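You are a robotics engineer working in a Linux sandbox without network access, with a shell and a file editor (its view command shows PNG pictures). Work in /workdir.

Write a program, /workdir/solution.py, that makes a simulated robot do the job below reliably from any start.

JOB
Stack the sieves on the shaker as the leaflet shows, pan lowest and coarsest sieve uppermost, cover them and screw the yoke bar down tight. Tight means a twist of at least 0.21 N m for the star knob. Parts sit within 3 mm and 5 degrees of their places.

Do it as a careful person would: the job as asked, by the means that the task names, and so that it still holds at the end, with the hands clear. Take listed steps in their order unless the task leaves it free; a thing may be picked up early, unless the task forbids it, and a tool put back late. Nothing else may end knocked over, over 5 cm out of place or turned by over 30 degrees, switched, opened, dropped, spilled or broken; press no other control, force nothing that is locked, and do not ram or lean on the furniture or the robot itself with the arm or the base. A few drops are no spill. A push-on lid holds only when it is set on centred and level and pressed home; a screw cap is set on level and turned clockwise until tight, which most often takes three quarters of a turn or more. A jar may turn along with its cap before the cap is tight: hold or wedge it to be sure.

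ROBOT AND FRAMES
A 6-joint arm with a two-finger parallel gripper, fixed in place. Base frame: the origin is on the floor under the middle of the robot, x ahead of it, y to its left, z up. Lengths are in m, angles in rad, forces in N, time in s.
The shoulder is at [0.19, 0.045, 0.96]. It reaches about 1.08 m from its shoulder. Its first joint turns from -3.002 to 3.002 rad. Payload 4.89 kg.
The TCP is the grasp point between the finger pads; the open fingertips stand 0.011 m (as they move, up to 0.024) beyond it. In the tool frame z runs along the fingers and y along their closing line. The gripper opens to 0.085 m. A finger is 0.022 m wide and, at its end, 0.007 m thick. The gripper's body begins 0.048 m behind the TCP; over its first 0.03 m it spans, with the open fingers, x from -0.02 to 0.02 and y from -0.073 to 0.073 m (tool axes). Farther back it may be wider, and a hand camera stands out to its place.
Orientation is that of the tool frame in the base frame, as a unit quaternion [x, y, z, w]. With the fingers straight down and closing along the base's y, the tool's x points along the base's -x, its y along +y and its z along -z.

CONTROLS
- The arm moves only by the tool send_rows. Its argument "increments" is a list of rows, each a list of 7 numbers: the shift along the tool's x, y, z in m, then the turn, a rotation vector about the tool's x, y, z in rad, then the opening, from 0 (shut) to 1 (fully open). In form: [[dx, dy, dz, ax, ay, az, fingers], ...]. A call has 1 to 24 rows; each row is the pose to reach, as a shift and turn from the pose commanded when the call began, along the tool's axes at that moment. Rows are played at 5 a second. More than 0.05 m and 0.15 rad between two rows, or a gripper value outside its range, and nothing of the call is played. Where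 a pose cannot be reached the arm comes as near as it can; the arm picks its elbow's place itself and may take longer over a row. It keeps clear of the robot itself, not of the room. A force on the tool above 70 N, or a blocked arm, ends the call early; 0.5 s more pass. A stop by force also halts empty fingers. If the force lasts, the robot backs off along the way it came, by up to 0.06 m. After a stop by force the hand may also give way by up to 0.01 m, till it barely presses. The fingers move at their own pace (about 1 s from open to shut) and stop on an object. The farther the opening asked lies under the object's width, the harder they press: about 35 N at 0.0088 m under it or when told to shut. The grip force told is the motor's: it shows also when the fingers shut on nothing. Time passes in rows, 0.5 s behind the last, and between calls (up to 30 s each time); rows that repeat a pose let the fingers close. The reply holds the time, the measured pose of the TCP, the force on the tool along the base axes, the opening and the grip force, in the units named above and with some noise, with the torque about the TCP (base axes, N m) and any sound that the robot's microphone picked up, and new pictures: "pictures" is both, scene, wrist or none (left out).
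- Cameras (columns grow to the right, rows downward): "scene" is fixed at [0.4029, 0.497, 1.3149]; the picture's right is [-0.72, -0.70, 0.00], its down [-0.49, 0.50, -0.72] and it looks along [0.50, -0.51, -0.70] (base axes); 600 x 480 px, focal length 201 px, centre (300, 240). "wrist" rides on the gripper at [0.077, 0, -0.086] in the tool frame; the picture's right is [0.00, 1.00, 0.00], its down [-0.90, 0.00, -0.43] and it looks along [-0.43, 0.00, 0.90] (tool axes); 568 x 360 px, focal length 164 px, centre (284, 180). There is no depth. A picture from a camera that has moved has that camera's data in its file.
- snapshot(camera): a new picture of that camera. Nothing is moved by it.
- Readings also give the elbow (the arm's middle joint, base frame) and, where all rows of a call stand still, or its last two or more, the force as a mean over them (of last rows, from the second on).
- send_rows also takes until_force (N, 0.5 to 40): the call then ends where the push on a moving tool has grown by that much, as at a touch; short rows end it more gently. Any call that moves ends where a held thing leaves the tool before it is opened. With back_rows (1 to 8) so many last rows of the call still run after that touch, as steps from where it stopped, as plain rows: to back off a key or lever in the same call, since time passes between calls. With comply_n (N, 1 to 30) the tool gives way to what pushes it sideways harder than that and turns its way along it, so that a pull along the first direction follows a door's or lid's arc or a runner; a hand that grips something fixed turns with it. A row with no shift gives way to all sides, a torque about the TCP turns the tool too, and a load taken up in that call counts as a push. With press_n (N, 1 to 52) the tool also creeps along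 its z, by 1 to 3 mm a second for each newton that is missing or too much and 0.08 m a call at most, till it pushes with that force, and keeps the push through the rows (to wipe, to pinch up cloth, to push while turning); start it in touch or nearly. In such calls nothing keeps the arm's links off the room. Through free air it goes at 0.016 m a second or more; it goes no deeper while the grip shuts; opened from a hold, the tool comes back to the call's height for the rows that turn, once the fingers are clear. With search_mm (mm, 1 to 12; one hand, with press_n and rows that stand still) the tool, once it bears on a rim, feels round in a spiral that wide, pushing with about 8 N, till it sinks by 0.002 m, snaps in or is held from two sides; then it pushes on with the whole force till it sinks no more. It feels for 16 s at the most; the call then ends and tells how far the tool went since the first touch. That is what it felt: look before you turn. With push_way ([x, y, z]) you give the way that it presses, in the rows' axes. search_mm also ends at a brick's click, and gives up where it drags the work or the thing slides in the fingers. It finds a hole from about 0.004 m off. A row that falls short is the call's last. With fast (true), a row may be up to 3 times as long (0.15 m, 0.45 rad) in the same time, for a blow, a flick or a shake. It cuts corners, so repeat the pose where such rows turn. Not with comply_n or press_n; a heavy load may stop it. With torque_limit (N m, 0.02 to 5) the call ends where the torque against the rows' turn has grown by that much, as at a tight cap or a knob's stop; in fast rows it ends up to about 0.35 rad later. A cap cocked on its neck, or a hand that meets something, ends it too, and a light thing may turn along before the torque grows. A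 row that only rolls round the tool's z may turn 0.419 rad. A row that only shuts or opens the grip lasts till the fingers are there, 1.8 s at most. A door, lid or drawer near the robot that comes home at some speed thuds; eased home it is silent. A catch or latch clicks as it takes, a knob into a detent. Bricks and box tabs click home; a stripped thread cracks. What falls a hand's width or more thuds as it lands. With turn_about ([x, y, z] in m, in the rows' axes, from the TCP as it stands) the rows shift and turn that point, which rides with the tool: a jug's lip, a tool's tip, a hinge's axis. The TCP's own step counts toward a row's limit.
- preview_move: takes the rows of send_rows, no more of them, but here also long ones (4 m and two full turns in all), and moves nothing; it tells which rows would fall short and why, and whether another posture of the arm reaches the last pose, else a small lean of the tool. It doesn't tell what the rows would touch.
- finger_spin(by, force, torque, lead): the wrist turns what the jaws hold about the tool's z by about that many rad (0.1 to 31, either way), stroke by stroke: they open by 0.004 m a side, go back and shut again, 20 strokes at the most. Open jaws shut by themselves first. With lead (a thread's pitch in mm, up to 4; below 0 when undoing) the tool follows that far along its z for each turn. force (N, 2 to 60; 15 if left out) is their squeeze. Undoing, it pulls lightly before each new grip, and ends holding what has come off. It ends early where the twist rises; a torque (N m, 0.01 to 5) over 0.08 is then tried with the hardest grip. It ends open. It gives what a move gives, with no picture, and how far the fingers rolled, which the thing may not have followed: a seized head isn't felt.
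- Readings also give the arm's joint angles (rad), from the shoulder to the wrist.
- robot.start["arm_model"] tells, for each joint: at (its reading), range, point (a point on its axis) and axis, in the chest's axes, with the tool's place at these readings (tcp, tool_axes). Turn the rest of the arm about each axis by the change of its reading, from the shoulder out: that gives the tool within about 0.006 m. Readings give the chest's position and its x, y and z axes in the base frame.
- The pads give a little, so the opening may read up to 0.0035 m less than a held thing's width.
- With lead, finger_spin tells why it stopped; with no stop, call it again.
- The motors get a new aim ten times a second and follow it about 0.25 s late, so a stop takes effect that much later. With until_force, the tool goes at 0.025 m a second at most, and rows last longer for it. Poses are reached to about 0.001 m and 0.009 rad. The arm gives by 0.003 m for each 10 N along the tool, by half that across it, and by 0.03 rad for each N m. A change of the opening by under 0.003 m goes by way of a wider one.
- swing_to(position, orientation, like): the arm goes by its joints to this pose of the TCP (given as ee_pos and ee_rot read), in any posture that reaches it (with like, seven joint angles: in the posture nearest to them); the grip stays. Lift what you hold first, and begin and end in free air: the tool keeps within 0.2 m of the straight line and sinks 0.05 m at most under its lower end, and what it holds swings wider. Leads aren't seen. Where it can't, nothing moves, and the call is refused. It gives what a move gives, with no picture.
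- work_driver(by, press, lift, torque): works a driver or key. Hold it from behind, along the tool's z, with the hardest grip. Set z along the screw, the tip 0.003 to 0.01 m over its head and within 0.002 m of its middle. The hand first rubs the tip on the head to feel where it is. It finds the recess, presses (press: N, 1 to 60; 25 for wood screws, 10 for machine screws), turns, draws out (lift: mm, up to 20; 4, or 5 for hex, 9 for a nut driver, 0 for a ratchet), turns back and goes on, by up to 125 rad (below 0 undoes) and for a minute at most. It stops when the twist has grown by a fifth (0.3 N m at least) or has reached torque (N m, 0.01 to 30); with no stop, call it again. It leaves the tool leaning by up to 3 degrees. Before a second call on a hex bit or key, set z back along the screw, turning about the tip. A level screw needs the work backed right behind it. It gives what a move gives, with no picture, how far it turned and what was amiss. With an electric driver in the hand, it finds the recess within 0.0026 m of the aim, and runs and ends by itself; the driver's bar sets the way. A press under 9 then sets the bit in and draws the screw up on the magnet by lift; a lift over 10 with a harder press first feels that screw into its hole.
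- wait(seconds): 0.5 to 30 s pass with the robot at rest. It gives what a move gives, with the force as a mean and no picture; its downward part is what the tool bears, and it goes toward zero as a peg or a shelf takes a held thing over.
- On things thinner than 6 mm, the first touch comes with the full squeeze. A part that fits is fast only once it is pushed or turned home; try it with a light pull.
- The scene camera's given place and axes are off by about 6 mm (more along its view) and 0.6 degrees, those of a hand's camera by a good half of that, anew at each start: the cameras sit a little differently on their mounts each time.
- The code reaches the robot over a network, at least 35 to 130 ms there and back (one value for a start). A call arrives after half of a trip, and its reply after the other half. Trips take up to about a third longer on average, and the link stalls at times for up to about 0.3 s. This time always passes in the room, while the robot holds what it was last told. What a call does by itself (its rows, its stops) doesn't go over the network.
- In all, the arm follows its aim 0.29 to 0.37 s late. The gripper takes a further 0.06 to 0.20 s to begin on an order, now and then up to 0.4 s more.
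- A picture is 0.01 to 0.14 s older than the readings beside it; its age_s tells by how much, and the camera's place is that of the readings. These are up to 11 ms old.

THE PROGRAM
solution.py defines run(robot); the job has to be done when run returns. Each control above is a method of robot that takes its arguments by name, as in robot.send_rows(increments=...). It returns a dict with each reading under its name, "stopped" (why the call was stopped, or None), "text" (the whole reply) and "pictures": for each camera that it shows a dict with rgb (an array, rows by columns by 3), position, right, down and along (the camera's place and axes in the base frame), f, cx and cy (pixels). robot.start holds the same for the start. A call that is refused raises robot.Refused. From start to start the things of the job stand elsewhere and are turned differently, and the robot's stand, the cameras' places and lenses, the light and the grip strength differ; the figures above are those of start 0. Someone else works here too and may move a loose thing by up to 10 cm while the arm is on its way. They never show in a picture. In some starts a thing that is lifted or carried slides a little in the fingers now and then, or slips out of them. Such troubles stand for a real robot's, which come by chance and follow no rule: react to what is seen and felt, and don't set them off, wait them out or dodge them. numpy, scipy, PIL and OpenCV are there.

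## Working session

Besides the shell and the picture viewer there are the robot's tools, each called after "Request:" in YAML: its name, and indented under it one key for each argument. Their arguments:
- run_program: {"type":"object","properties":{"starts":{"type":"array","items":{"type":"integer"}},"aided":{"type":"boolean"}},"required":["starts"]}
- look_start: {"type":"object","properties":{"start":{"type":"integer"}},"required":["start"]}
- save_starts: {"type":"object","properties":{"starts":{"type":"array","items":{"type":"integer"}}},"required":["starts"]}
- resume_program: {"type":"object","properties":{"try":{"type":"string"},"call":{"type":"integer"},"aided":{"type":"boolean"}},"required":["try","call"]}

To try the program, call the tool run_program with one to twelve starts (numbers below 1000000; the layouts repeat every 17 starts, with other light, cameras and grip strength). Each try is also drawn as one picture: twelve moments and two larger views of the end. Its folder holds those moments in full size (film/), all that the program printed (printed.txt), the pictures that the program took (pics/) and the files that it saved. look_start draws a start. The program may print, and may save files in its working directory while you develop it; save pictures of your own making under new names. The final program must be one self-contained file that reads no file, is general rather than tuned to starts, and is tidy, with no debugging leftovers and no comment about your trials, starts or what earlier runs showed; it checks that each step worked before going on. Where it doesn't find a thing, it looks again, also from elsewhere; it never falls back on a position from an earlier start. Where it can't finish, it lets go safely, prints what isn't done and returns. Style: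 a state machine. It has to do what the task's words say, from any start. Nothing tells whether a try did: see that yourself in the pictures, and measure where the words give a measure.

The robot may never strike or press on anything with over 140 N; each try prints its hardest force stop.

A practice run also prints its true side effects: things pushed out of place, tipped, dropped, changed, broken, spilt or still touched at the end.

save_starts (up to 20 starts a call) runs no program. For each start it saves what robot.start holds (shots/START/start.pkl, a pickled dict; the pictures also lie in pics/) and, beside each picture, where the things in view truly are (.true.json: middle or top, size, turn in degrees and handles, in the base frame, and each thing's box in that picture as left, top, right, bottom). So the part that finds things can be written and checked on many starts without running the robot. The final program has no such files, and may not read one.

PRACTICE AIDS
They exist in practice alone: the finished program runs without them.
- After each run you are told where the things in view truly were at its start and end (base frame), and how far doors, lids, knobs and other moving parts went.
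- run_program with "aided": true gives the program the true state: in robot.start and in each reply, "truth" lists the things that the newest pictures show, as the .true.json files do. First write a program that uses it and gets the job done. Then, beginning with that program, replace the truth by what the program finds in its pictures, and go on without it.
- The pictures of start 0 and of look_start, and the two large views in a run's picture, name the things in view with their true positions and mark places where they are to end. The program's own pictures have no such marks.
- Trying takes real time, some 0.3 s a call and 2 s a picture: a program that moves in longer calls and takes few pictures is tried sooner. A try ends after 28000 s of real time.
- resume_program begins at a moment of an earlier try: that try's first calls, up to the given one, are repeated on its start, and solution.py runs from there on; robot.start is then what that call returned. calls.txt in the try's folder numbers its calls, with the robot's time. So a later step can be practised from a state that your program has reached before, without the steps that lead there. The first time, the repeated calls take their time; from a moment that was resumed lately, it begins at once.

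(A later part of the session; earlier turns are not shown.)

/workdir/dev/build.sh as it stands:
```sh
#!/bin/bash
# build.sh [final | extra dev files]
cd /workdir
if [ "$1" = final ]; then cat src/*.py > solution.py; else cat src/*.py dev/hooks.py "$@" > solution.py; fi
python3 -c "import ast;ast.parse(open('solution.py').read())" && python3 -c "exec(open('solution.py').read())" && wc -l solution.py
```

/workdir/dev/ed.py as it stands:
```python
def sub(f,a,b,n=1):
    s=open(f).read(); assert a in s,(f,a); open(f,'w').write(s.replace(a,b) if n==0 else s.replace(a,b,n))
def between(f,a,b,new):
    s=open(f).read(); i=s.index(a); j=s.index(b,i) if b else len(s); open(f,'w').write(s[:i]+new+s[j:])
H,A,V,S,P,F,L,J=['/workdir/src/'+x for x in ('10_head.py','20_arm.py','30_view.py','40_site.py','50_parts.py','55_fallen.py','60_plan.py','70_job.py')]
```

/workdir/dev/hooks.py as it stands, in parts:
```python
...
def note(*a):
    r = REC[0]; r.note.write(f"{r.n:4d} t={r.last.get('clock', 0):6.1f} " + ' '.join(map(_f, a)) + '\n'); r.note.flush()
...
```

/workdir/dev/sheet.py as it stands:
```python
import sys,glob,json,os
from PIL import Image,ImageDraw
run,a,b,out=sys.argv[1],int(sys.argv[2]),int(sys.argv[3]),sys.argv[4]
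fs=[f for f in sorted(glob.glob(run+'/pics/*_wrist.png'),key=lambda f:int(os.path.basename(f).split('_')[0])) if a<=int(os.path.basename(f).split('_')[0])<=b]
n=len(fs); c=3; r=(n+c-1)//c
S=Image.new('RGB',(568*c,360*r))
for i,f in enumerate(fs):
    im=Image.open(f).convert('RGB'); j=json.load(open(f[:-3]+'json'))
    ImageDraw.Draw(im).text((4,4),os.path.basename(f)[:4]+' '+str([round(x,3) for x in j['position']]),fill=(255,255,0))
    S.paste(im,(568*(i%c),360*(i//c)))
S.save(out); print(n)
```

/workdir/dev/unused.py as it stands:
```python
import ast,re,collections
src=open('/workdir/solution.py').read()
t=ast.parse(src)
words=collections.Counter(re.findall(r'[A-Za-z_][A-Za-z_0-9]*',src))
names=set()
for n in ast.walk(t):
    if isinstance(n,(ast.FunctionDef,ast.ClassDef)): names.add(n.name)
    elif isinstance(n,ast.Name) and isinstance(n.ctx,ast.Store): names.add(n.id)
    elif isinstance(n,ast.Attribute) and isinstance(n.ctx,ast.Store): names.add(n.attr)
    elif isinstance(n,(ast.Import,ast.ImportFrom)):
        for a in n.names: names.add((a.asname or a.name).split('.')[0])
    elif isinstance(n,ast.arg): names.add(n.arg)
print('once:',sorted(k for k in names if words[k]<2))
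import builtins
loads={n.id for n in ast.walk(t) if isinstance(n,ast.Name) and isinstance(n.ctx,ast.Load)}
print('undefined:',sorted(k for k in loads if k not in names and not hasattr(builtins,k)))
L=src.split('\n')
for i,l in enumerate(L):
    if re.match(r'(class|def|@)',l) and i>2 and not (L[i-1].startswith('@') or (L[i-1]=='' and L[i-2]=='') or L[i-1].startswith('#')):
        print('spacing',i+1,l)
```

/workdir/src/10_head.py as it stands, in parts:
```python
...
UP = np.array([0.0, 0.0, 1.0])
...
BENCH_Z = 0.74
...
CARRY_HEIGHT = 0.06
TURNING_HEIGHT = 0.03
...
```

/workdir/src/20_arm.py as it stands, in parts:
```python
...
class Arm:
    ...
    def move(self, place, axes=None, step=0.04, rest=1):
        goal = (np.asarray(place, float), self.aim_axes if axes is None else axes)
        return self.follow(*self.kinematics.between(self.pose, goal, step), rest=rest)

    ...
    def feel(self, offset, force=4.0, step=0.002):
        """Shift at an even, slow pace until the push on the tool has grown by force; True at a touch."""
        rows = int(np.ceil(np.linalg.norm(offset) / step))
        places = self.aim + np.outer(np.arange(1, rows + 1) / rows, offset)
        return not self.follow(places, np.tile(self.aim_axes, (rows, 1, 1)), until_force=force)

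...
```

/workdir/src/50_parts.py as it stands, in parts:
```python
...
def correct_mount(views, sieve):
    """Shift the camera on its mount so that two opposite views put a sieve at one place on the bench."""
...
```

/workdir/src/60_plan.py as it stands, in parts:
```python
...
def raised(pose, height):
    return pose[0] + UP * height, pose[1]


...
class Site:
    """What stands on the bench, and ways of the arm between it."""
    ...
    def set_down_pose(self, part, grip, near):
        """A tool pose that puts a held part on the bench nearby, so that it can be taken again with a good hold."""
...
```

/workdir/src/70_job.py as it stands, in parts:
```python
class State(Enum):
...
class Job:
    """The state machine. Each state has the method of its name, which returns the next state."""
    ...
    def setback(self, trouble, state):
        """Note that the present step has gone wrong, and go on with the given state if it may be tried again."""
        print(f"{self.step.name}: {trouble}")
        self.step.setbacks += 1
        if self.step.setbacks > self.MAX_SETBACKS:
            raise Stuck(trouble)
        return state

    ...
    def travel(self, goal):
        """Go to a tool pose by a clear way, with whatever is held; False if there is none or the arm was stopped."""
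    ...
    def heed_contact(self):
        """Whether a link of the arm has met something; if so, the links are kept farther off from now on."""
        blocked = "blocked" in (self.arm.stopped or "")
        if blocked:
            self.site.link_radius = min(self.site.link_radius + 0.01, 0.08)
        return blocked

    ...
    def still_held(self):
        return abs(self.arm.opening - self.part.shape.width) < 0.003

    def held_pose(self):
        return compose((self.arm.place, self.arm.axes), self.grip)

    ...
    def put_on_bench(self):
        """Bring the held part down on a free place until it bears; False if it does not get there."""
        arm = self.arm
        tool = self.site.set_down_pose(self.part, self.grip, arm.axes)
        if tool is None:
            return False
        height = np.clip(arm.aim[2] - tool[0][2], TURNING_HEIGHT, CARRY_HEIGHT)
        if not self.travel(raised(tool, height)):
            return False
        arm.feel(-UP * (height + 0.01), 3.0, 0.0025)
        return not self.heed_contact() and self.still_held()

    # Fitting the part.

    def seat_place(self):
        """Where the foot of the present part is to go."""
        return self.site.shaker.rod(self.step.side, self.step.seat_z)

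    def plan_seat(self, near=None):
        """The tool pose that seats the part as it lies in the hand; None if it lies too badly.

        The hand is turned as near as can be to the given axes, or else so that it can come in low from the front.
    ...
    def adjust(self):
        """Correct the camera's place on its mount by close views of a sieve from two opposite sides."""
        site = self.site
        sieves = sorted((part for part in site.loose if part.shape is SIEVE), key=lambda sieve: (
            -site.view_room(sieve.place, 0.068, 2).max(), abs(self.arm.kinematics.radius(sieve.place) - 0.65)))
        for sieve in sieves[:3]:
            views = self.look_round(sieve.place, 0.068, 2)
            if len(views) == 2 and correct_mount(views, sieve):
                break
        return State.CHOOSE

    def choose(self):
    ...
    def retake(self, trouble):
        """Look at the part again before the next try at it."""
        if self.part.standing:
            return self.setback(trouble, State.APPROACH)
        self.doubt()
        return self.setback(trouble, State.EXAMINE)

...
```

```bash
cd /workdir && python3 dev/sheet.py runs/035_start214 25 90 /tmp/a.png; cat src/60_*.py; ls src dev
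```

```text
12


def hand_spheres(opening):
    """Spheres (x, y, z, radius) round the gripper and its camera, in the tool frame."""
    half, tip = opening / 2, fingertip_depth(opening)
    spheres = [(0.0, 0.0, z, 0.04) for z in (-0.105, -0.14, -0.175, -0.21)]
    spheres += [(0.083, 0.0, -0.10, 0.03), (0.05, 0.0, -0.12, 0.025)]
    for side in (1, -1):
        spheres += [(x, side * (half + 0.004), tip - back, 0.006) for x in (-0.006, 0.006) for back in (0.005, 0.018)]
        spheres += [(0.0, side * (half + 0.014), tip - 0.045, 0.018), (0.0, side * (0.4 * half + 0.038), -0.07, 0.02)]
    return np.array(spheres)


def part_spheres(shape, pose):
    """Spheres that outline a part."""
    if shape.length:
        radius = 0.01
        points = np.outer(np.linspace(-0.07, 0.07, 9), [1.0, 0.0, 0.0]) + UP * radius
    else:
        radius = 0.006
        points = np.vstack([circle(shape.radius - radius, z, 16)[0] for z in (radius, shape.height - radius)])
    return np.c_[pose[0] + points @ pose[1].T, np.full(len(points), radius)]


def compose(outer, inner):
    return outer[0] + outer[1] @ inner[0], outer[1] @ inner[1]


def inverse(pose):
    return -pose[0] @ pose[1], pose[1].T


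def raised(pose, height):
    return pose[0] + UP * height, pose[1]


def backed(pose, distance):
    """A tool pose drawn back along the fingers."""
    return pose[0] - pose[1][:, 2] * distance, pose[1]


def set_down_axes(held_axes):
    """Tool axes that stand a held part upright, or else lay it on its side, as far as the hand can pitch."""
    pitch = wrap(np.arctan2(held_axes[0, 2], -held_axes[2, 2]) - 0.25) + 0.25
    if LEAST_PITCH - 0.1 < pitch < MOST_PITCH + 0.1:
        return held_axes.T
    reached = np.clip(pitch - np.sign(pitch) * np.pi / 2, LEAST_PITCH, MOST_PITCH)
    return held_axes.T @ rotation([0.0, reached - pitch, 0.0])


def holds(part):
    """Tool poses at which the fingers can be shut on a part from its upper side, with their costs."""
    shape = part.shape
    yaws = (0.0, np.pi) if shape.length else np.radians(np.arange(0, 360, 10))
    rolls = np.radians((0, 6, -6, 12, -12) if shape.length else (0,))
    for yaw, pitch, roll in itertools.product(yaws, np.radians(np.arange(-30, 51, 10)), rolls):
        upright, axes = hand_down(yaw), hand_down(yaw) @ rotation([roll, pitch, 0.0])
        place = upright @ (shape.grip * [1.0, 1.0, -1.0]) - at_height(PINCH_DEPTH * axes[:, 2], 0.0)
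        place, axes = compose(part.pose, (place + UP * (0.005 * min(abs(pitch), 0.5) + 0.02 * abs(roll)), axes))
        if LEAST_PITCH - 0.1 < np.arctan2(axes[2, 0], -axes[2, 2]) < MOST_PITCH + 0.1 and abs(axes[2, 1]) < 0.5:
            yield (place, axes), 1.5 * bool(pitch or roll) + abs(pitch) + 2 * (pitch > 0.6) + 3 * abs(axes[2, 1])


def righting_holds(knob):
    """Tool poses that pinch the head of a toppled knob; the further they can right it, the less they cost."""
    head, floor = knob.place + knob.axes[:, 2] * KNOB_HEAD_Z, lowest_point(KNOB, knob.pose)
    tip = fingertip_depth(KNOB.width)
    for yaw, pitch in itertools.product(np.radians(np.arange(0, 360, 10)), np.linspace(LEAST_PITCH, MOST_PITCH, 7)):
        closing = knob.axes @ unit(yaw)
        if abs(closing[2]) > 0.15:
            continue
        axes = np.stack([np.cross(UP, closing), closing, closing * closing[2] - UP], axis=1)
        axes = axes / np.linalg.norm(axes, axis=0) @ rotation([0.0, pitch, 0.0])
        place = head - axes @ [-0.0055 * np.sign(pitch) * (head[2] - floor < 0.008), 0.0, tip - 0.004]
        lowest = place[2] + tip * axes[2, 2] - 0.011 * abs(axes[2, 0])
        held = axes.T @ knob.axes
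        tilt_left = np.arccos(np.clip((set_down_axes(held) @ held)[2, 2], -1.0, 1.0))
        yield (place + UP * max(floor + 0.0015 - lowest, 0.0), axes), 4 * tilt_left + abs(pitch) + 5 * abs(closing[2])


def best_of(options):
    return options[0] if options else None


def turning_cost(axes, near):
    """Favours tool axes like the given ones, if any are given."""
    return 0.0 if near is None else 2.0 * np.linalg.norm(axes - near)


@dataclass
class Site:
    """What stands on the bench, and ways of the arm between it."""
    kinematics: Kinematics
    shaker: Shaker
    leaflet: Leaflet
    loose: list = field(default_factory=list)
    fitted: list = field(default_factory=list)
    link_radius: float = 0.054

    def solids(self, over=BENCH_Z):
        """Corners of the solids that may hide what lies at a height."""
        solids = [self.leaflet.corners(), self.shaker.corners()]
        for part in self.fitted:
            spheres = part_spheres(part.shape, part.pose)
            solids.append(np.vstack([spheres[:, :3] + spheres[:, 3:] * way for way in lattice(1.2, 1)[::2]]))
        return [corners for corners in solids if corners[:, 2].max() > over]

    def on_bench(self, points):
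        """Whether places lie over the part of the bench that the arm works on."""
        across, back, _ = np.moveaxis((points - self.shaker.centre) @ self.shaker.axes, -1, 0)
        return (np.abs(across) < 0.6) & (back > -0.2) & (back < 0.4) & (self.kinematics.radius(points) < 1.08)

    def distance(self, points, ignore=()):
        across, back, z = np.moveaxis((points - self.shaker.centre) @ self.shaker.axes, -1, 0)
        gaps = [beyond(np.abs(across) - HOUSING[0] / 2, np.abs(back) - HOUSING[1] / 2, z - PLATE_Z - 0.004),
                beyond(np.hypot(np.abs(across) - ROD_OFFSET, back) - 0.008, z - ROD_TOP),
                self.leaflet.distance(points)]
        return np.min(gaps + [part.distance(points) for part in self.loose + self.fitted if part not in ignore], axis=0)

    def clearance(self, places, axes, spheres, ignore=()):
        """For each tool pose, the least gap between the arm and the room; -1 where it is out of reach."""
        (wrist, knuckle, end, elbow), _, _ = self.kinematics.solve(places, axes)
        links = [wrist, (wrist + knuckle) / 2, knuckle, (knuckle + end) / 2, end]
        links += [end + share * (elbow - end) for share in (-0.1, *np.linspace(0.15, 1.0, 7))]
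        points = np.concatenate([places[:, None] + spheres[:, :3] @ np.swapaxes(axes, 1, 2), np.stack(links, 1)], 1)
        radii = np.r_[spheres[:, 3], np.full(len(links), self.link_radius)]
        over_bench = np.where(radii > 0.015, points[..., 2] - BENCH_Z, 1.0)
        gaps = np.minimum(self.distance(points, ignore), over_bench) - radii
        return np.where(self.kinematics.reachable(places, axes), gaps.min(axis=1), -1.0)

    def ranked(self, poses, costs, opening, ignore=(), least=0.004):
        """The tool poses that can be gone to and left, those with most room and least cost first."""
        places, axes = (np.array([pose[i] for pose in poses]) for i in (0, 1))
        offsets = [0.0] + [share * HOVER * way for share in (0.33, 0.67, 1.0) for way in (UP, -axes[:, :, 2])]
        gaps = np.min([self.clearance(places + offset, axes, hand_spheres(opening), ignore) for offset in offsets], 0)
        _, spare, roll = self.kinematics.solve(places + UP * HOVER, axes)
        merit = np.minimum(gaps, 0.03) / 0.03 + 0.5 * np.minimum(spare, 0.04) / 0.04 - 0.02 * roll ** 2 - costs
        return [poses[i] for i in np.argsort(-merit) if gaps[i] >= least]

    def entry_room(self, poses):
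        """For tool poses over the shaker, the least gap on the level way to them from the front."""
        places, axes = (np.array([pose[i] for pose in poses]) for i in (0, 1))
        return np.min([self.clearance(places + distance * unit(self.shaker.front), axes, hand_spheres(0.03))
                       for distance in np.arange(0.0, 0.13, 0.02)], axis=0)

    def grasp_pose(self, part, most_cost=np.inf, near=None):
        """A tool pose at which to shut the fingers on a part; None if there is none with room."""
        options = (righting_holds if part.shape is KNOB and part.tilt > 0.2 else holds)(part)
        options = [(pose, cost + turning_cost(pose[1], near)) for pose, cost in options if cost < most_cost]
        least = 0.004 if part.standing else 0.001
        return best_of(options and self.ranked(*zip(*options), part.shape.approach_width, [part], least))

    def set_down_pose(self, part, grip, near):
        """A tool pose that puts a held part on the bench nearby, so that it can be taken again with a good hold."""
        shape = part.shape
        turned = [rotation(UP * yaw) @ set_down_axes(grip[1]) for yaw in np.radians(np.arange(0, 360, 20))]
        costs = [0.1 * turning_cost(axes, near) for axes in turned]
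        foot_z = BENCH_Z - lowest_point(shape, (np.zeros(3), turned[0] @ grip[1]))
        spots = np.array([self.shaker.point(across, back, foot_z) for across in np.arange(-0.44, 0.45, 0.02)
                          for back in np.arange(-0.12, 0.11, 0.02)])
        room = self.distance(spots, [part]) - max(shape.radius, shape.length / 2)
        merit = 3 * np.minimum(room, 0.05) - np.linalg.norm(spots - part.place, axis=1)
        reach = self.kinematics.radius(spots)
        usable = (room > 0.025) & (reach > 0.46) & (reach < 0.84)
        without_part = replace(self, loose=[other for other in self.loose if other is not part])
        for spot in spots[usable][np.argsort(-merit[usable])]:
            poses = [(spot - axes @ grip[0], axes) for axes in turned]
            for tool in self.ranked(poses, costs, shape.approach_width, [part], 0.012)[:5]:
                if without_part.grasp_pose(Part(shape, *compose(tool, grip)), GOOD_HOLD):
                    return tool
        return None

    def view_poses(self, place, height, count):
        """Rings of tool poses over a place, evenly spread in yaw, as places and axes."""
        turns = np.radians(np.arange(0, 360 // count, 15))[:, None] + np.arange(count) * 2 * np.pi / count
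        axes = np.array([[hand_down(yaw) for yaw in ring] for ring in turns])
        places = [self.kinematics.within_reach(place + UP * height, axes[0, 0])] * turns.size
        return np.reshape(places, (*turns.shape, 3)), axes

    def view_room(self, place, height, count):
        """The least clearance of each ring of view poses."""
        places, axes = self.view_poses(place, height, count)
        gaps = self.clearance(places.reshape(-1, 3), axes.reshape(-1, 3, 3), hand_spheres(FULL_OPENING))
        return np.minimum(gaps.reshape(-1, count).min(axis=1), 0.02)

    def viewpoints(self, place, height, count):
        """The lowest ring of view poses that has room, in the order in which the wrist passes them."""
        for height in np.arange(height, TRAVEL_Z + 0.05 - place[2], 0.02):
            room = self.view_room(place, height, count)
            if room.max() > 0.012:
                places, axes = (ring[np.argmax(room)] for ring in self.view_poses(place, height, count))
                return [(places[i], axes[i]) for i in np.argsort(self.kinematics.solve(places, axes)[2])]
        return []

    def unexplained(self, views, grid, shape):
        """Places on the bench or the shaker at which the views show something like the shape that is not known."""
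        if shape.length:
            return []
        found = []
        for floor in (BENCH_Z, PLATE_Z):
            points = grid.points(floor + shape.height / 2)
            score = Mosaic(views, grid, self.solids(floor)).heaps(shape, points[0, 0, 2] - BENCH_Z)
            score *= self.on_bench(points) & (self.shaker.covers(points) == (floor > BENCH_Z))
            for part in self.loose + self.fitted:
                score *= part.distance(points) > 0.5 * shape.radius
            while score.max() > 0.35:
                found.append((score.max(), points[peak(score)]))
                score[np.linalg.norm(points - found[-1][1], axis=-1) < 2.5 * shape.radius] = 0.0
        return [place for _, place in sorted(found, key=lambda heap: -heap[0])]

    def detours(self, start, goal, laden):
        """Lists of places to pass on the way, the better ones first. A load is kept low for as long as it can be."""
        shaker, low = self.shaker, start[2]
        ways_round = [[]] + [[shaker.point(across, back, low)] for back in (-0.14, 0.0) for across in (0.24, -0.24)]
        if laden and goal[2] > low + 0.01:
            feet = [at_height(goal + distance * unit(shaker.front), low) for distance in (0.14, 0.19)]
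            if goal[2] > ROD_TOP + 0.03:
                side = np.sign((start - shaker.centre) @ shaker.axes[:, 0])
                feet = [shaker.point(side * across, 0.0, low) for across in (0.18, 0.24)] + feet
            for foot, way in itertools.product(feet, ways_round):
                yield way + [foot, at_height(foot, goal[2])]
        elif laden:
            for way in ways_round:
                yield way + [at_height(goal, low)]
        yield []
        for z in (BENCH_Z + 0.16, TRAVEL_Z, TRAVEL_Z + 0.06):
            z = max(z, start[2], goal[2])
            yield [at_height(start, z), at_height(goal, z)]
            yield [at_height(start, z), shaker.point(0.0, -0.15, z), at_height(goal, z)]

    def route(self, start, goal, spheres, laden=False, ignore=()):
        """Tool poses along a way that keeps clear of everything known; None if there is none."""
        ends = self.clearance(*(np.array([start[i], goal[i]]) for i in (0, 1)), spheres, ignore)
        wanted, best = min(0.025, 0.8 * ends.min()), (min(0.003, ends[0] - 0.001), None)
        for stops in self.detours(start[0], goal[0], laden):
            for turning_leg in range(len(stops) + 1):
                turned = [goal[1] if i >= turning_leg else start[1] for i in range(len(stops))]
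                poses = [start, *((self.kinematics.within_reach(*stop), stop[1]) for stop in zip(stops, turned)), goal]
                legs = [self.kinematics.between(a, b, 0.012) for a, b in zip(poses, poses[1:])]
                gap = self.clearance(*map(np.concatenate, zip(*legs)), spheres, ignore).min()
                if gap > best[0]:
                    best = (gap, poses)
                if best[0] >= wanted and best[1]:
                    break
            else:
                continue
            break
        if best[1] is None:
            return None
        legs = [self.kinematics.between(a, b, 0.03 if laden else 0.04) for a, b in zip(best[1], best[1][1:])]
        return tuple(map(np.concatenate, zip(*legs)))
dev:
ba.py
base.py
build.sh
cal.pkl
ed.py
geo.py
hooks.py
lib.py
m1.py
mk_surveys.py
montage.py
planar.py
r121.py
r121b.py
replay.py
sheet.py
survey0.py
survey1.py
sv
t1.py
t10.py
t11.py
t12.py
t13.py
t14.py
t2.py
t3.py
t4.py
t5.py
t6.py
t7.py
t8.py
t9.py
t_cal.py
t_find.py
t_geom.py
t_plan.py
tile.py
truemount.pkl
unused.py
x_base.py
x_body.py
x_drop.py
x_flip.py
x_knob.py
x_map.py
x_move.py
x_search.py
x_small.py

src:
10_head.py
20_arm.py
30_view.py
40_site.py
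50_parts.py
55_fallen.py
60_plan.py
70_job.py
```

View /tmp/a.png

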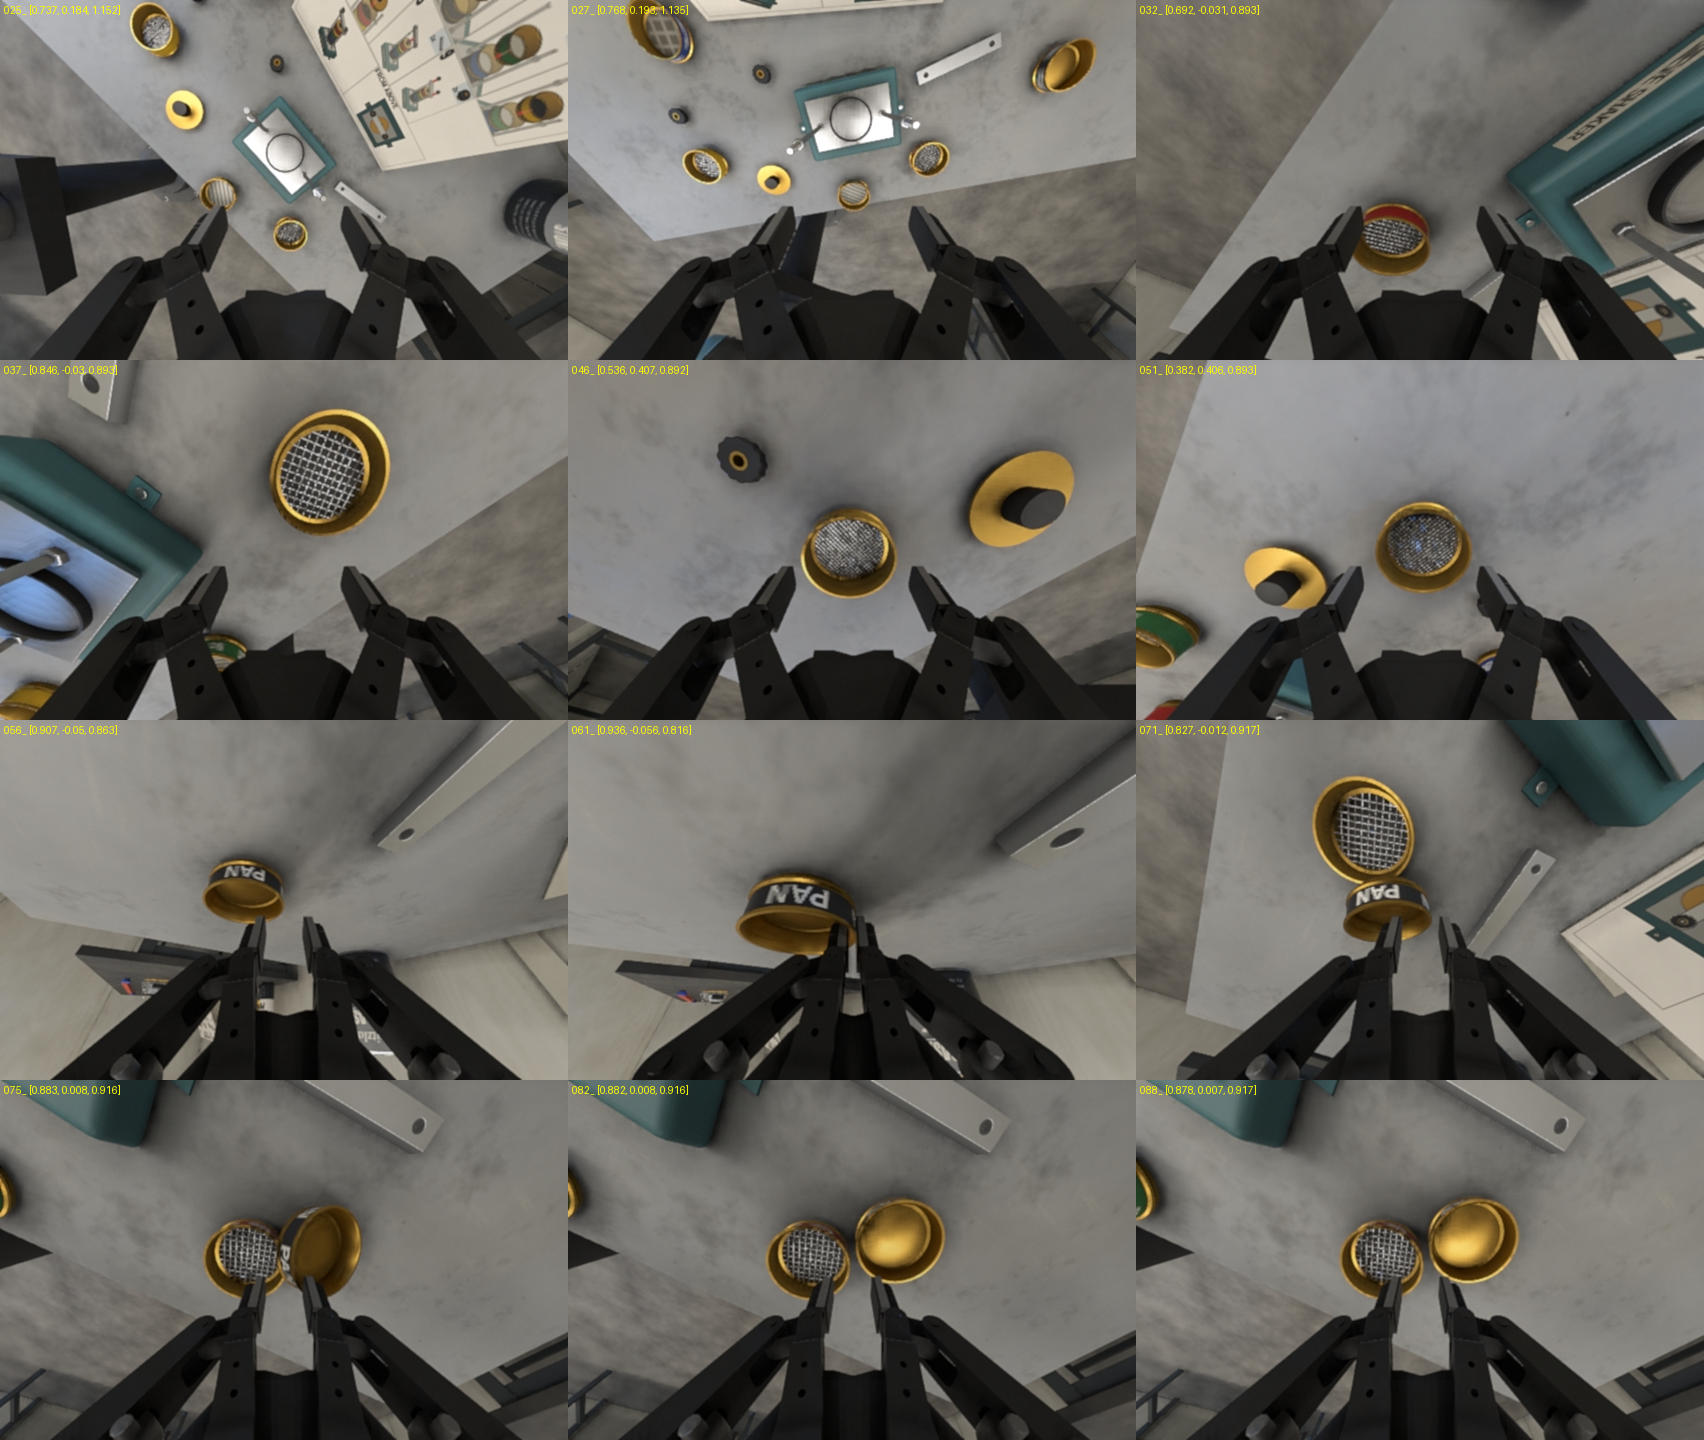

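```bash
cd /workdir && grep -n "def standing" -B2 -A4 src/50_parts.py; grep -n "def correct_mount" -A32 src/*.py | cut -d- -f3- | cut -c1-130; grep -n "    def find" -A26 src/50_parts.py; cat dev/x_move.py
```

```text
97-
98-    @property
99:    def standing(self):
100-        """Whether it stands upright on the bench."""
101-        return self.tilt < 0.01 and abs(self.place[2] - BENCH_Z) < 0.001
102-
103-    def stand_under(self, place, axes):
src/50_parts.py:281:def correct_mount(views, sieve):
    """Shift the camera on its mount so that two opposite views put a sieve at one place on the bench."""
    fits = [fit_pose([view], SIEVE, fit_level([view], replace(sieve)).pose, [slide(a, 0.004, 4) for a in np.eye(3)])
            for view in views]
    (first, _), (second, _) = (pose for pose, _ in fits)
    error = at_height((first - second) / 2, (first[2] + second[2]) / 2 - BENCH_Z)
    if min(quality for _, quality in fits) < 0.55 or np.linalg.norm(error) > 0.005:
        return False
    views[0].camera.mount = views[0].camera.mount - np.r_[error @ views[0].given_axes, np.zeros(3)]
    return True


def fit_in_hand(view, shape, pose, pivoting):
    """Refine the pose of a held part, which may have slid along the fingers or even pivoted between the pads."""
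    across, closing, along = view.tool_axes.T
    freedoms = [slide(along, 0.014, 24), slide(closing, 0.001, 1)]
    if pivoting:
        freedoms += [slide(across, 0.008, 10), swivel(closing, 0.3, 8)]
    return fit_pose([view], shape, pose, freedoms, view.tool_place)


def between_pads(shape, grip):
    """A grip as seen, set right along the closing line, where the pads leave the part no play."""
    place, axes = grip
    axis = axes[:, 2]
    pinched = place + axis * ((fingertip_depth(shape.width) - 0.008 - place[2]) / axis[2])
    return place - [0.0, pinched[1] + shape.grip[1], 0.0], axes


def sieve_likeness(views, pose):
    """How much a sieve looks like each of the stack: the pan has a brass floor, the others a coloured band."""
    steepest = max(views, key=lambda view: view.sees(view.project(pose[0])) * (
        (view.place - pose[0]) @ pose[1][:, 2] / np.linalg.norm(view.place - pose[0])))
196:    def find(self, shape, count, least):
197-        """The best matches of a shape standing on the bench."""
198-        score, yaws = {SIEVE: self.sieve_score, COVER: self.cover_score, KNOB: self.knob_score,
199-                       YOKE: self.yoke_score}[shape]()
200-        found, points = [], self.grid.points(BENCH_Z)
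201-        while len(found) < count and score.max() > least:
202-            index = peak(score)
203-            yaw = 0.0 if yaws is None else yaws[index]
204-            found.append(Part(shape, points[index], rotation(UP * yaw), score[index]))
205-            score[np.linalg.norm(points - points[index], axis=-1) < max(1.7 * shape.radius, shape.length / 2)] = 0.0
206-        return found
207-
208-
209-def moved(pose, twists, pivot):
210-    """Poses reached by shifts and turns (rows of six numbers, base axes) about a pivot."""
211-    turns = rotation(twists[..., 3:])
212-    return pivot + turns @ (pose[0] - pivot) + twists[..., :3], turns @ pose[1]
213-
214-
215-def edge_support(view, outline, pose, places, axes):
216-    """How well the outline lies on the picture's edges, for many poses near the given one."""
217-    points = pose[0] + outline.points @ pose[1].T
218-    along = view.project(points + 1e-4 * outline.tangents @ pose[1].T) - view.project(points)
219-    normals = 0.9 * along[:, ::-1] * [1, -1] / np.linalg.norm(along, axis=1, keepdims=True)
220-    support = []
221-    for first in range(0, len(places), 2000):
222-        chunk = slice(first, first + 2000)
# dev only: the believed place of each part is put off, as if it had been moved
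import random as _random
_rng = _random.Random(_time.time()); _moved = set()
_choose = Job.choose
def _choose2(self):
    r = _choose(self); p = self.part
    if r is State.APPROACH and len(self.steps) not in _moved and p.standing:
        _moved.add(len(self.steps))
        for _ in range(300):
            d = _rng.uniform(0.04, 0.10) * unit(_rng.uniform(0, 6.283)); q = replace(p, place=p.place + d)
            across, back, _z = (q.place - self.site.shaker.centre) @ self.site.shaker.axes
            if self.site.distance(q.place + UP * 0.01, [p]) > max(p.shape.radius, p.shape.length / 2) + 0.02 and back > -0.15 and self.arm.kinematics.radius(q.place) < 0.93:
                p.place = q.place; note('PRACTICE MOVE', d); break
    return r
Job.choose = _choose2
```

```bash
cd /workdir && python3 - <<'E'
exec(open('/workdir/dev/ed.py').read())
sub(J,'''        """Correct the camera's place on its mount by close views of a sieve from two opposite sides."""
''','''        """Correct the camera's place on its mount by close views of a sieve from two opposite sides.

        A sieve that does not show where it is expected may have been moved; the bench is then looked over anew.
        """
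''')
sub(J,'''            if len(views) == 2 and correct_mount(views, sieve):
                break
        return State.CHOOSE
''','''            if len(views) == 2 and correct_mount(views, sieve):
                return State.CHOOSE if sieve is sieves[0] else State.SEARCH
        return State.SEARCH
''')
sub(J,'''        """Look at the part again before the next try at it."""
        if self.part.standing:
            return self.setback(trouble, State.APPROACH)
''','''        """Look at the part and its surroundings again before the next try at it."""
        if self.part.standing:
            return self.setback(trouble, State.SEARCH)
''')
sub(J,'''        """Bring the held part down on a free place until it bears; False if it does not get there."""
        arm = self.arm
        tool = self.site.set_down_pose(self.part, self.grip, arm.axes)
        if tool is None:
            return False
        height = np.clip(arm.aim[2] - tool[0][2], TURNING_HEIGHT, CARRY_HEIGHT)
        if not self.travel(raised(tool, height)):
            return False
        arm.feel(-UP * (height + 0.01), 3.0, 0.0025)
        return not self.heed_contact() and self.still_held()
''','''        """Bring the held part down on a free place until it bears; False if it does not get there.

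        Where it bears well above the bench, something lies there, and up to two other places are tried.
        """
        arm, taken = self.arm, []
        while tool := self.site.set_down_pose(self.part, self.grip, arm.axes, taken):
            height = np.clip(arm.aim[2] - tool[0][2], TURNING_HEIGHT, CARRY_HEIGHT)
            if not self.travel(raised(tool, height)):
                return False
            arm.feel(-UP * (height + 0.01), 3.0, 0.0025)
            if self.heed_contact() or not self.still_held():
                return False
            if arm.place[2] < tool[0][2] + 0.01 or len(taken) == 2:
                return True
            taken.append(self.held_pose()[0])
            arm.move(*raised(tool, CARRY_HEIGHT), step=0.02)
            if not self.still_held():
                return False
        return False
''')
sub(L,'''    def set_down_pose(self, part, grip, near):
        """A tool pose that puts a held part on the bench nearby, so that it can be taken again with a good hold."""
''','''    def set_down_pose(self, part, grip, near, taken):
        """A tool pose that puts a held part on the bench nearby, so that it can be taken again with a good hold.

        The places that are known to be taken are given a wide berth.
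        """
''')
sub(L,'''        usable = (room > 0.025) & (reach > 0.46) & (reach < 0.84)
''','''        usable = (room > 0.025) & (reach > 0.46) & (reach < 0.84)
        for place in taken:
            usable &= np.linalg.norm(spots - place, axis=1) > 0.16
''')
E
grep -n "set_down_pose" -r src dev/*.py | cut -c1-150
cat > dev/x_stale.py <<'E'
# dev only: after the first looks, a part is forgotten at the place where the pan will be set down
_adjust2 = Job.adjust
_orig_sdp = Site.set_down_pose
def _adjust3(self):
    r = _adjust2(self)
    for p in self.site.loose:
        if p.name == 'gravel sieve':
            p.place = np.array([0.768, -0.031, BENCH_Z]); note('PRACTICE stale gravel')
    return r
Job.adjust = _adjust3
E
dev/build.sh dev/x_stale.py
```

```text
src/60_plan.py:153:    def set_down_pose(self, part, grip, near, taken):
src/70_job.py:253:        while tool := self.site.set_down_pose(self.part, self.grip, arm.axes, taken):
2072 solution.py
```

Request:
resume_program:
  try: "035_start214"
  call: 30
  aided: true

```text
start 214: the program ran to its end; ended at 3041 s after 1172 calls; force stops 0; side effects: shaker nut on the floor; picture: runs/036_start214/film.png
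truly, at the start (base frame, m): catch pan middle [1.045, -0.116, 0.757], turned -109.0 degrees; dust sieve middle [0.675, 0.534, 0.757], turned -56.0 degrees; sand sieve middle [0.585, 0.064, 0.757], turned 9.0 degrees; grit sieve middle [0.457, 0.409, 0.757], turned -139.0 degrees; gravel sieve middle [0.768, -0.031, 0.757], turned 70.0 degrees; sieve cover middle [0.503, 0.259, 0.755], turned 91.0 degrees; yoke bar middle [0.943, 0.062, 0.748], turned 147.0 degrees; star knob middle [0.712, 0.368, 0.749], turned -21.0 degrees; star knob middle [0.537, 0.492, 0.749], turned 18.0 degrees
truly, at the end (base frame, m): catch pan middle [0.741, 0.176, 0.81], turned -29.0 degrees; dust sieve middle [0.741, 0.176, 0.835], turned 33.0 degrees; sand sieve middle [0.741, 0.176, 0.86], turned 132.0 degrees; grit sieve middle [0.741, 0.176, 0.885], turned 122.0 degrees; gravel sieve middle [0.741, 0.175, 0.91], turned 41.0 degrees; sieve cover middle [0.742, 0.176, 0.934], turned 16.0 degrees; yoke bar middle [0.742, 0.175, 0.958], turned 135.0 degrees; star knob middle [0.785, 0.132, 0.975], turned -66.0 degrees; star knob middle [0.39, 0.03, 0.009], turned 118.0 degrees; leaflet middle [0.939, 0.371, 0.873], turned -53.0 degrees
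pan: the hand leans too much to fit it
cover: it slipped out of the fingers
cover: it slipped out of the fingers
star knob: the hand leans too much to fit it
star knob: it slipped out of the fingers
star knob: it is not seen standing there
star knob: it is not where it was
star knob: it is not where it was
star knob: it is not where it was
star knob: it is not where it was
star knob: it is not where it was
star knob: it is not where it was
star knob: it is not where it was
star knob: it is not where it was
star knob: it is not where it was
star knob: it is not where it was
star knob: it is not where it was
star knob: it is not where it was
star knob: it is not where it was
star knob: it is not where it was
star knob: it is not where it was
star knob: it is not where it was
star knob: it is not where it was
Cannot go on: it is not where it was
Not done: fit the star knob
```

```bash
cd /workdir && grep -v "^ *[0-9]* t= *[0-9.]*     send_rows.*touch" runs/036_start214/dev_log.txt | cut -c1-230 | awk 'NR<=32' ; echo ...; grep -n "slipped" runs/036_start214/dev_log.txt | cut -c1-100; n=$(grep -n "star knob: it slipped" runs/036_start214/dev_log.txt | head -1 | cut -d: -f1); sed -n "$((n-22)),$((n+10))p" runs/036_start214/dev_log.txt | cut -c1-300
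```

```text
   0 t=  81.9 == survey pan
  23 t= 128.4     cpu 22.406
  23 t= 128.4     [] [('', [0.505, 0.258], 0.63), ('', [0.941, 0.062], 0.97), ('', [0.711, 0.368], 0.84), ('', [0.537, 0.49], 0.72), ('pan', [1.043, -0.114], 0.65), ('gravel sieve', [0.831, -0.06], 0.49), ('grit sieve', [0.459, 0.
  23 t= 128.4 == adjust pan
  32 t= 171.7     fit 2 q 0.497 [0.4580 0.4096 0.7400] moved(tool) [-0.0010 -0.0037 -0.0000] rot [0.0, 0.0, 0.0] truth grit sieve d=[0.0010 0.0006 -0.0005] tilt 0
  32 t= 171.7     fit 3 q 0.689 [0.4572 0.4093 0.7376] moved(tool) [-0.0008 0.0004 0.0023] rot [0.0, 0.0, 0.0] truth grit sieve d=[0.0002 0.0003 -0.0029] tilt 0
  32 t= 171.7     fit 2 q 0.530 [0.4564 0.4098 0.7400] moved(tool) [0.0026 0.0038 -0.0000] rot [0.0, 0.0, 0.0] truth grit sieve d=[-0.0006 0.0008 -0.0005] tilt 0
  32 t= 171.7     fit 3 q 0.744 [0.4567 0.4095 0.7373] moved(tool) [-0.0003 -0.0002 0.0027] rot [0.0, 0.0, 0.0] truth grit sieve d=[-0.0003 0.0005 -0.0032] tilt 0
  32 t= 171.7     [] [('', [0.505, 0.258], 0.63), ('', [0.941, 0.062], 0.97), ('', [0.711, 0.368], 0.84), ('', [0.537, 0.49], 0.72), ('pan', [1.043, -0.114], 0.65), ('gravel sieve', [0.831, -0.06], 0.49), ('grit sieve', [0.459, 0.
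  32 t= 171.7 PRACTICE stale gravel
  32 t= 171.7 == choose pan
  32 t= 171.7 == approach pan
  36 t= 182.7     fit 2 q 0.617 [1.0438 -0.1157 0.7400] moved(tool) [-0.0008 -0.0000 0.0005] rot [0.0, 0.0, 0.0] truth catch pan d=[-0.0012 0.0003 -0.0005] tilt 0
  36 t= 182.7 == grasp pan
  40 t= 189.0     fit 2 q 0.590 [1.0432 -0.1153 0.7400] moved(tool) [0.0006 0.0003 -0.0003] rot [0.0, 0.0, 0.0] truth catch pan d=[-0.0008 -0.0003 -0.0005] tilt 0
  41 t= 191.4 == carry pan
  41 t= 191.4 PRINT pan: the hand leans too much to fit it
  41 t= 191.4 == set_down pan
  50 t= 218.6 == approach pan
  53 t= 222.9     fit 2 q 0.692 [0.6161 0.3318 0.7400] moved(tool) [-0.0000 0.0007 -0.0000] rot [0.0, 0.0, 0.0] truth catch pan d=[0.0001 0.0008 -0.0005] tilt 0
  53 t= 222.9 == grasp pan
  57 t= 229.1     fit 2 q 0.700 [0.6167 0.3323 0.7400] moved(tool) [-0.0008 0.0003 -0.0000] rot [0.0, 0.0, 0.0] truth catch pan d=[-0.0003 0.0003 -0.0005] tilt 0
  58 t= 231.4 == carry pan
  60 t= 240.2 == seat pan
  61 t= 240.2     fit 2 q 0.688 [0.7415 0.1760 0.8253] moved(tool) [0.0000 0.0003 -0.0003] rot [0.0, 0.0, 0.0] truth catch pan d=[-0.0005 -0.0000 0.0008] tilt 0
  61 t= 240.2     grip True slid [0.0, -0.0, -0.3] [-0.0, -39.2, 36.9] [0.0, -0.1] truth catch pan d=[-0.0003 0.0001 0.0008] tilt 0
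  64 t= 247.9     press sank 0.000 foot-seat [-0.3, 0.4, 0.4] F [-0.1, 0.13, 2.64]
  65 t= 251.1     press sank 0.000 foot-seat [-0.3, 0.4, 0.4] F [-0.3, 0.03, 2.82]
  67 t= 254.3 == inspect pan
  68 t= 254.3     fit 2 q 0.768 [0.7404 0.1762 0.7940] moved(tool) [-0.0005 0.0003 -0.0000] rot [0.0, 0.0, 0.0] truth catch pan d=[-0.0006 0.0002 0.0005] tilt 0
  68 t= 254.3 == choose dust sieve
  68 t= 254.3 == approach dust sieve
...
98: 159 t= 448.5 PRINT cover: it slipped out of the fingers
106: 173 t= 471.6 PRINT cover: it slipped out of the fingers
173: 264 t= 825.2 PRINT star knob: it slipped out of the fingers
 235 t= 601.2     fit 2 q 1.000 [0.7856 0.1323 1.0011] moved(tool) [0.0000 0.0004 0.0008] rot [0.0, 0.0, 0.0] truth star knob d=[0.0006 0.0003 -0.0009] tilt 0
 235 t= 601.2     grip True slid [-0.0, -0.0, 0.8] [-0.7, -0.0, 25.6] [-0.0, 0.1] truth star knob d=[0.0006 -0.0001 -0.0009] tilt 0
 237 t= 605.4     send_rows {'until_force': 2.5} stopped: stopped in row 12: touch sound: None [0.7843 0.1325 0.9985] 0.031 [1.7, -0.8, 0.6] [-0.02, -0.01, 0.01] 
 238 t= 608.7     press sank 2.400 foot-seat [0.7, -0.4, -3.5] F [0.63, -0.79, 2.8]
 239 t= 611.8     press sank 0.000 foot-seat [0.7, -0.4, -3.5] F [0.18, -0.3, 3.74]
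 241 t= 614.8     send_rows {'until_force': 5.0} stopped: stopped in row 6: touch sound: None [0.7846 0.1317 0.9961] 0.031 [0.5, -0.8, 0.5] [0.03, 0.01, 0.04] 
 242 t= 616.6     send_rows {'until_force': 5.0} stopped: stopped in row 6: touch sound: None [0.7846 0.1317 0.9961] 0.031 [-0.6, -0.1, 0.0] [-0.01, 0.0, -0.01] 
 244 t= 620.1     press sank 0.000 foot-seat [0.7, -0.4, -3.5] F [0.19, 0.22, 3.36]
 244 t= 620.1 == screw star knob
 245 t= 640.5     finger_spin {'by': 5.0, 'force': 15.0, 'lead': 1.25} stopped:  sound: None [0.7849 0.1317 0.9948] 0.046 [-0.1, -0.6, 0.4] [0.01, -0.01, 0.01] fingers rolled: 4.992 | strokes: 3
 247 t= 707.1     finger_spin {'by': 20.0, 'force': 15.0, 'torque': 0.32, 'lead': 1.25} stopped:  sound: None [0.7850 0.1320 0.9948] 0.046 [0.5, -0.2, 0.2] [0.0, 0.02, 0.01] fingers rolled: 16.581 | strokes: 6
 248 t= 774.6     finger_spin {'by': 20.0, 'force': 15.0, 'torque': 0.32, 'lead': 1.25} stopped:  sound: None [0.7846 0.1316 0.9917] 0.046 [0.6, -0.4, 0.2] [-0.01, -0.01, -0.02] fingers rolled: 15.708 | strokes: 6
 249 t= 798.2     finger_spin {'by': 20.0, 'force': 15.0, 'torque': 0.32, 'lead': 1.25} stopped: the twist at the wrist rose to the torque asked for sound: None [0.7850 0.1318 0.9918] 0.046 [0.3, -0.6, 0.0] [0.02, -0.03, -0.03] fingers rolled: 0.663 | strokes: 2 | stopped: the twist at the wrist ros
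 251 t= 801.3 == inspect star knob
 252 t= 801.3     fit 2 q 1.000 [0.7853 0.1325 0.9660] moved(tool) [-0.0008 0.0000 -0.0000] rot [0.0, 0.0, 0.0] truth star knob d=[0.0003 0.0005 0.0000] tilt 0
 252 t= 801.3 == choose star knob
 252 t= 801.3 == approach star knob
 256 t= 809.2     fit 2 q 0.983 [0.5375 0.4921 0.7400] moved(tool) [0.0004 0.0010 -0.0000] rot [0.0, 0.0, 0.0] truth star knob d=[0.0005 0.0001 0.0000] tilt 0
 256 t= 809.2 == grasp star knob
 260 t= 815.6     fit 2 q 1.000 [0.5369 0.4933 0.7400] moved(tool) [-0.0000 0.0013 0.0000] rot [0.0, 0.0, 0.0] truth star knob d=[-0.0001 0.0003 0.0000] tilt 0
 261 t= 817.8 == carry star knob
 262 t= 822.5     send_rows {} stopped: stopped in row 21: the held thing left the tool; the commanded pose is now the measured one sound: None [0.6135 0.3031 1.0139] 0.000 [0.3, -0.2, 0.8] [0.01, -0.02, 0.03] 
 264 t= 825.2 PRINT star knob: it slipped out of the fingers
 264 t= 825.2 == approach star knob
 267 t= 829.1 PRINT star knob: it is not seen standing there
 267 t= 829.1 == examine star knob
 278 t= 852.0     locate from [0.7387 0.2808 0.8030] score -0.165 middle [0.7531 0.2754 0.7740] axis [0.6172 0.7612 0.1994] truth catch pan d=[0.0121 0.0994 -0.0285] tilt 0
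 290 t= 881.3     locate from [0.7027 0.2913 0.7490] score 0.000 middle [0.7263 0.2636 0.7626] axis [0.6374 0.7106 -0.2979] truth catch pan d=[-0.0147 0.0876 -0.0399] tilt 0
 290 t= 881.3 PRINT star knob: it is not where it was
 290 t= 881.3     cpu 2.864
 290 t= 881.3 == search star knob
 312 t= 924.4     cpu 16.652
 312 t= 924.4     [array([0.77894191, 0.14199279, 0.803     ]), array([0.79694191, 0.08399279, 0.749     ]), array([0.70294191, 0.21199279, 0.803     ])] [] [0.7409 0.1760 0.0000] [-0.0012 0.0017 -0.0025 0.0000 0.0053 -0.0013]
```

```bash
cd /workdir && awk '$1>=41 && $1<=53' runs/036_start214/dev_log.txt | cut -c1-200
cat > dev/x_stale2.py <<'E'
# dev only: the beliefs are put as they were when the hand kept meeting the pan
_adjust2 = Job.adjust
def _adjust3(self):
    r = _adjust2(self)
    g = [p for p in self.site.loose if p.name == 'gravel sieve']; q = [p for p in self.site.loose if p.name == 'pan']
    note('PRACTICE', [(p.name, p.place.round(3).tolist()) for p in g + q])
    q[0].place = g[0].place.copy(); g[0].place = np.array([0.768, -0.031, BENCH_Z]) + [-0.01, 0.01, 0]
    self.steps = self.steps[:5]
    return r
Job.adjust = _adjust3
Job.tighten = lambda self: State.FINISH
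E
dev/build.sh dev/x_stale2.py
```

```text
  41 t= 191.4 == carry pan
  41 t= 191.4 PRINT pan: the hand leans too much to fit it
  41 t= 191.4 == set_down pan
  43 t= 197.6     send_rows {'until_force': 3.0} stopped: stopped in row 13: touch sound: None [0.8967 -0.0250 0.8112] 0.006 [-0.2, -0.6, 0.2] [0.06, 0.05, -0.01] 
  48 t= 215.1     send_rows {'until_force': 3.0} stopped: stopped in row 3: touch sound: None [0.6276 0.3694 0.7840] 0.005 [0.0, 0.7, -2.1] [0.0, 0.01, -0.01] 
  50 t= 218.6 == approach pan
  53 t= 222.9     fit 2 q 0.692 [0.6161 0.3318 0.7400] moved(tool) [-0.0000 0.0007 -0.0000] rot [0.0, 0.0, 0.0] truth catch pan d=[0.0001 0.0008 -0.0005] tilt 0
  53 t= 222.9 == grasp pan
2073 solution.py
```

Request:
resume_program:
  try: "035_start214"
  call: 83
  aided: true

```text
start 214: the program ran to its end; ended at 551 s after 160 calls; force stops 0; side effects: none; picture: runs/037_start214/film.png
truly, at the start (base frame, m): catch pan middle [1.045, -0.116, 0.757], turned -109.0 degrees; dust sieve middle [0.675, 0.534, 0.757], turned -56.0 degrees; sand sieve middle [0.585, 0.064, 0.757], turned 9.0 degrees; grit sieve middle [0.457, 0.409, 0.757], turned -139.0 degrees; gravel sieve middle [0.768, -0.031, 0.757], turned 70.0 degrees; sieve cover middle [0.503, 0.259, 0.755], turned 91.0 degrees; yoke bar middle [0.943, 0.062, 0.748], turned 147.0 degrees; star knob middle [0.712, 0.368, 0.749], turned -21.0 degrees; star knob middle [0.537, 0.492, 0.749], turned 18.0 degrees
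truly, at the end (base frame, m): catch pan middle [0.742, 0.176, 0.81], turned 53.0 degrees; dust sieve middle [0.742, 0.176, 0.835], turned 39.0 degrees; sand sieve middle [0.741, 0.175, 0.86], turned 133.0 degrees; grit sieve middle [0.741, 0.176, 0.885], turned 120.0 degrees; gravel sieve middle [0.741, 0.176, 0.91], turned 39.0 degrees; sieve cover middle [0.503, 0.259, 0.755], turned 91.0 degrees; yoke bar middle [0.943, 0.062, 0.748], turned 147.0 degrees; star knob middle [0.712, 0.368, 0.749], turned -21.0 degrees; star knob middle [0.537, 0.492, 0.749], turned 18.0 degrees; leaflet middle [0.939, 0.371, 0.873], turned -53.0 degrees
pan: this is another sieve
```

```bash
cd /workdir && dev/build.sh final && python3 dev/unused.py; awk 'length>120' solution.py; cp solution.py keep/solution_038.py; rm -rf keep/src_038; cp -r src keep/src_038; diff keep/solution_034.py solution.py; grep -n -i "truth\|open(\|pickle\|debug\|PRACTICE" solution.py
```

```text
1974 solution.py
once: ['adjust', 'approach', 'carry', 'choose', 'examine', 'finish', 'give_up', 'inspect', 'search', 'seat', 'set_down', 'survey', 'tighten']
undefined: []
1303,1304c1303,1307
<     def set_down_pose(self, part, grip, near):
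<         """A tool pose that puts a held part on the bench nearby, so that it can be taken again with a good hold."""
---
>     def set_down_pose(self, part, grip, near, taken):
>         """A tool pose that puts a held part on the bench nearby, so that it can be taken again with a good hold.
> 
>         The places that are known to be taken are given a wide berth.
>         """
1314a1318,1319
>         for place in taken:
>             usable &= np.linalg.norm(spots - place, axis=1) > 0.16
1649,1658c1654,1672
<         """Bring the held part down on a free place until it bears; False if it does not get there."""
<         arm = self.arm
<         tool = self.site.set_down_pose(self.part, self.grip, arm.axes)
<         if tool is None:
<             return False
<         height = np.clip(arm.aim[2] - tool[0][2], TURNING_HEIGHT, CARRY_HEIGHT)
<         if not self.travel(raised(tool, height)):
<             return False
<         arm.feel(-UP * (height + 0.01), 3.0, 0.0025)
<         return not self.heed_contact() and self.still_held()
---
>         """Bring the held part down on a free place until it bears; False if it does not get there.
> 
>         Where it bears well above the bench, something lies there, and up to two other places are tried.
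>         """
>         arm, taken = self.arm, []
>         while tool := self.site.set_down_pose(self.part, self.grip, arm.axes, taken):
>             height = np.clip(arm.aim[2] - tool[0][2], TURNING_HEIGHT, CARRY_HEIGHT)
>             if not self.travel(raised(tool, height)):
>                 return False
>             arm.feel(-UP * (height + 0.01), 3.0, 0.0025)
>             if self.heed_contact() or not self.still_held():
>                 return False
>             if arm.place[2] < tool[0][2] + 0.01 or len(taken) == 2:
>                 return True
>             taken.append(self.held_pose()[0])
>             arm.move(*raised(tool, CARRY_HEIGHT), step=0.02)
>             if not self.still_held():
>                 return False
>         return False
1739c1753,1756
<         """Correct the camera's place on its mount by close views of a sieve from two opposite sides."""
---
>         """Correct the camera's place on its mount by close views of a sieve from two opposite sides.
> 
>         A sieve that does not show where it is expected may have been moved; the bench is then looked over anew.
>         """
1746,1747c1763,1764
<                 break
<         return State.CHOOSE
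---
>                 return State.CHOOSE if sieve is sieves[0] else State.SEARCH
>         return State.SEARCH
1844c1861
<         """Look at the part again before the next try at it."""
---
>         """Look at the part and its surroundings again before the next try at it."""
1846c1863
<             return self.setback(trouble, State.APPROACH)
---
>             return self.setback(trouble, State.SEARCH)
```

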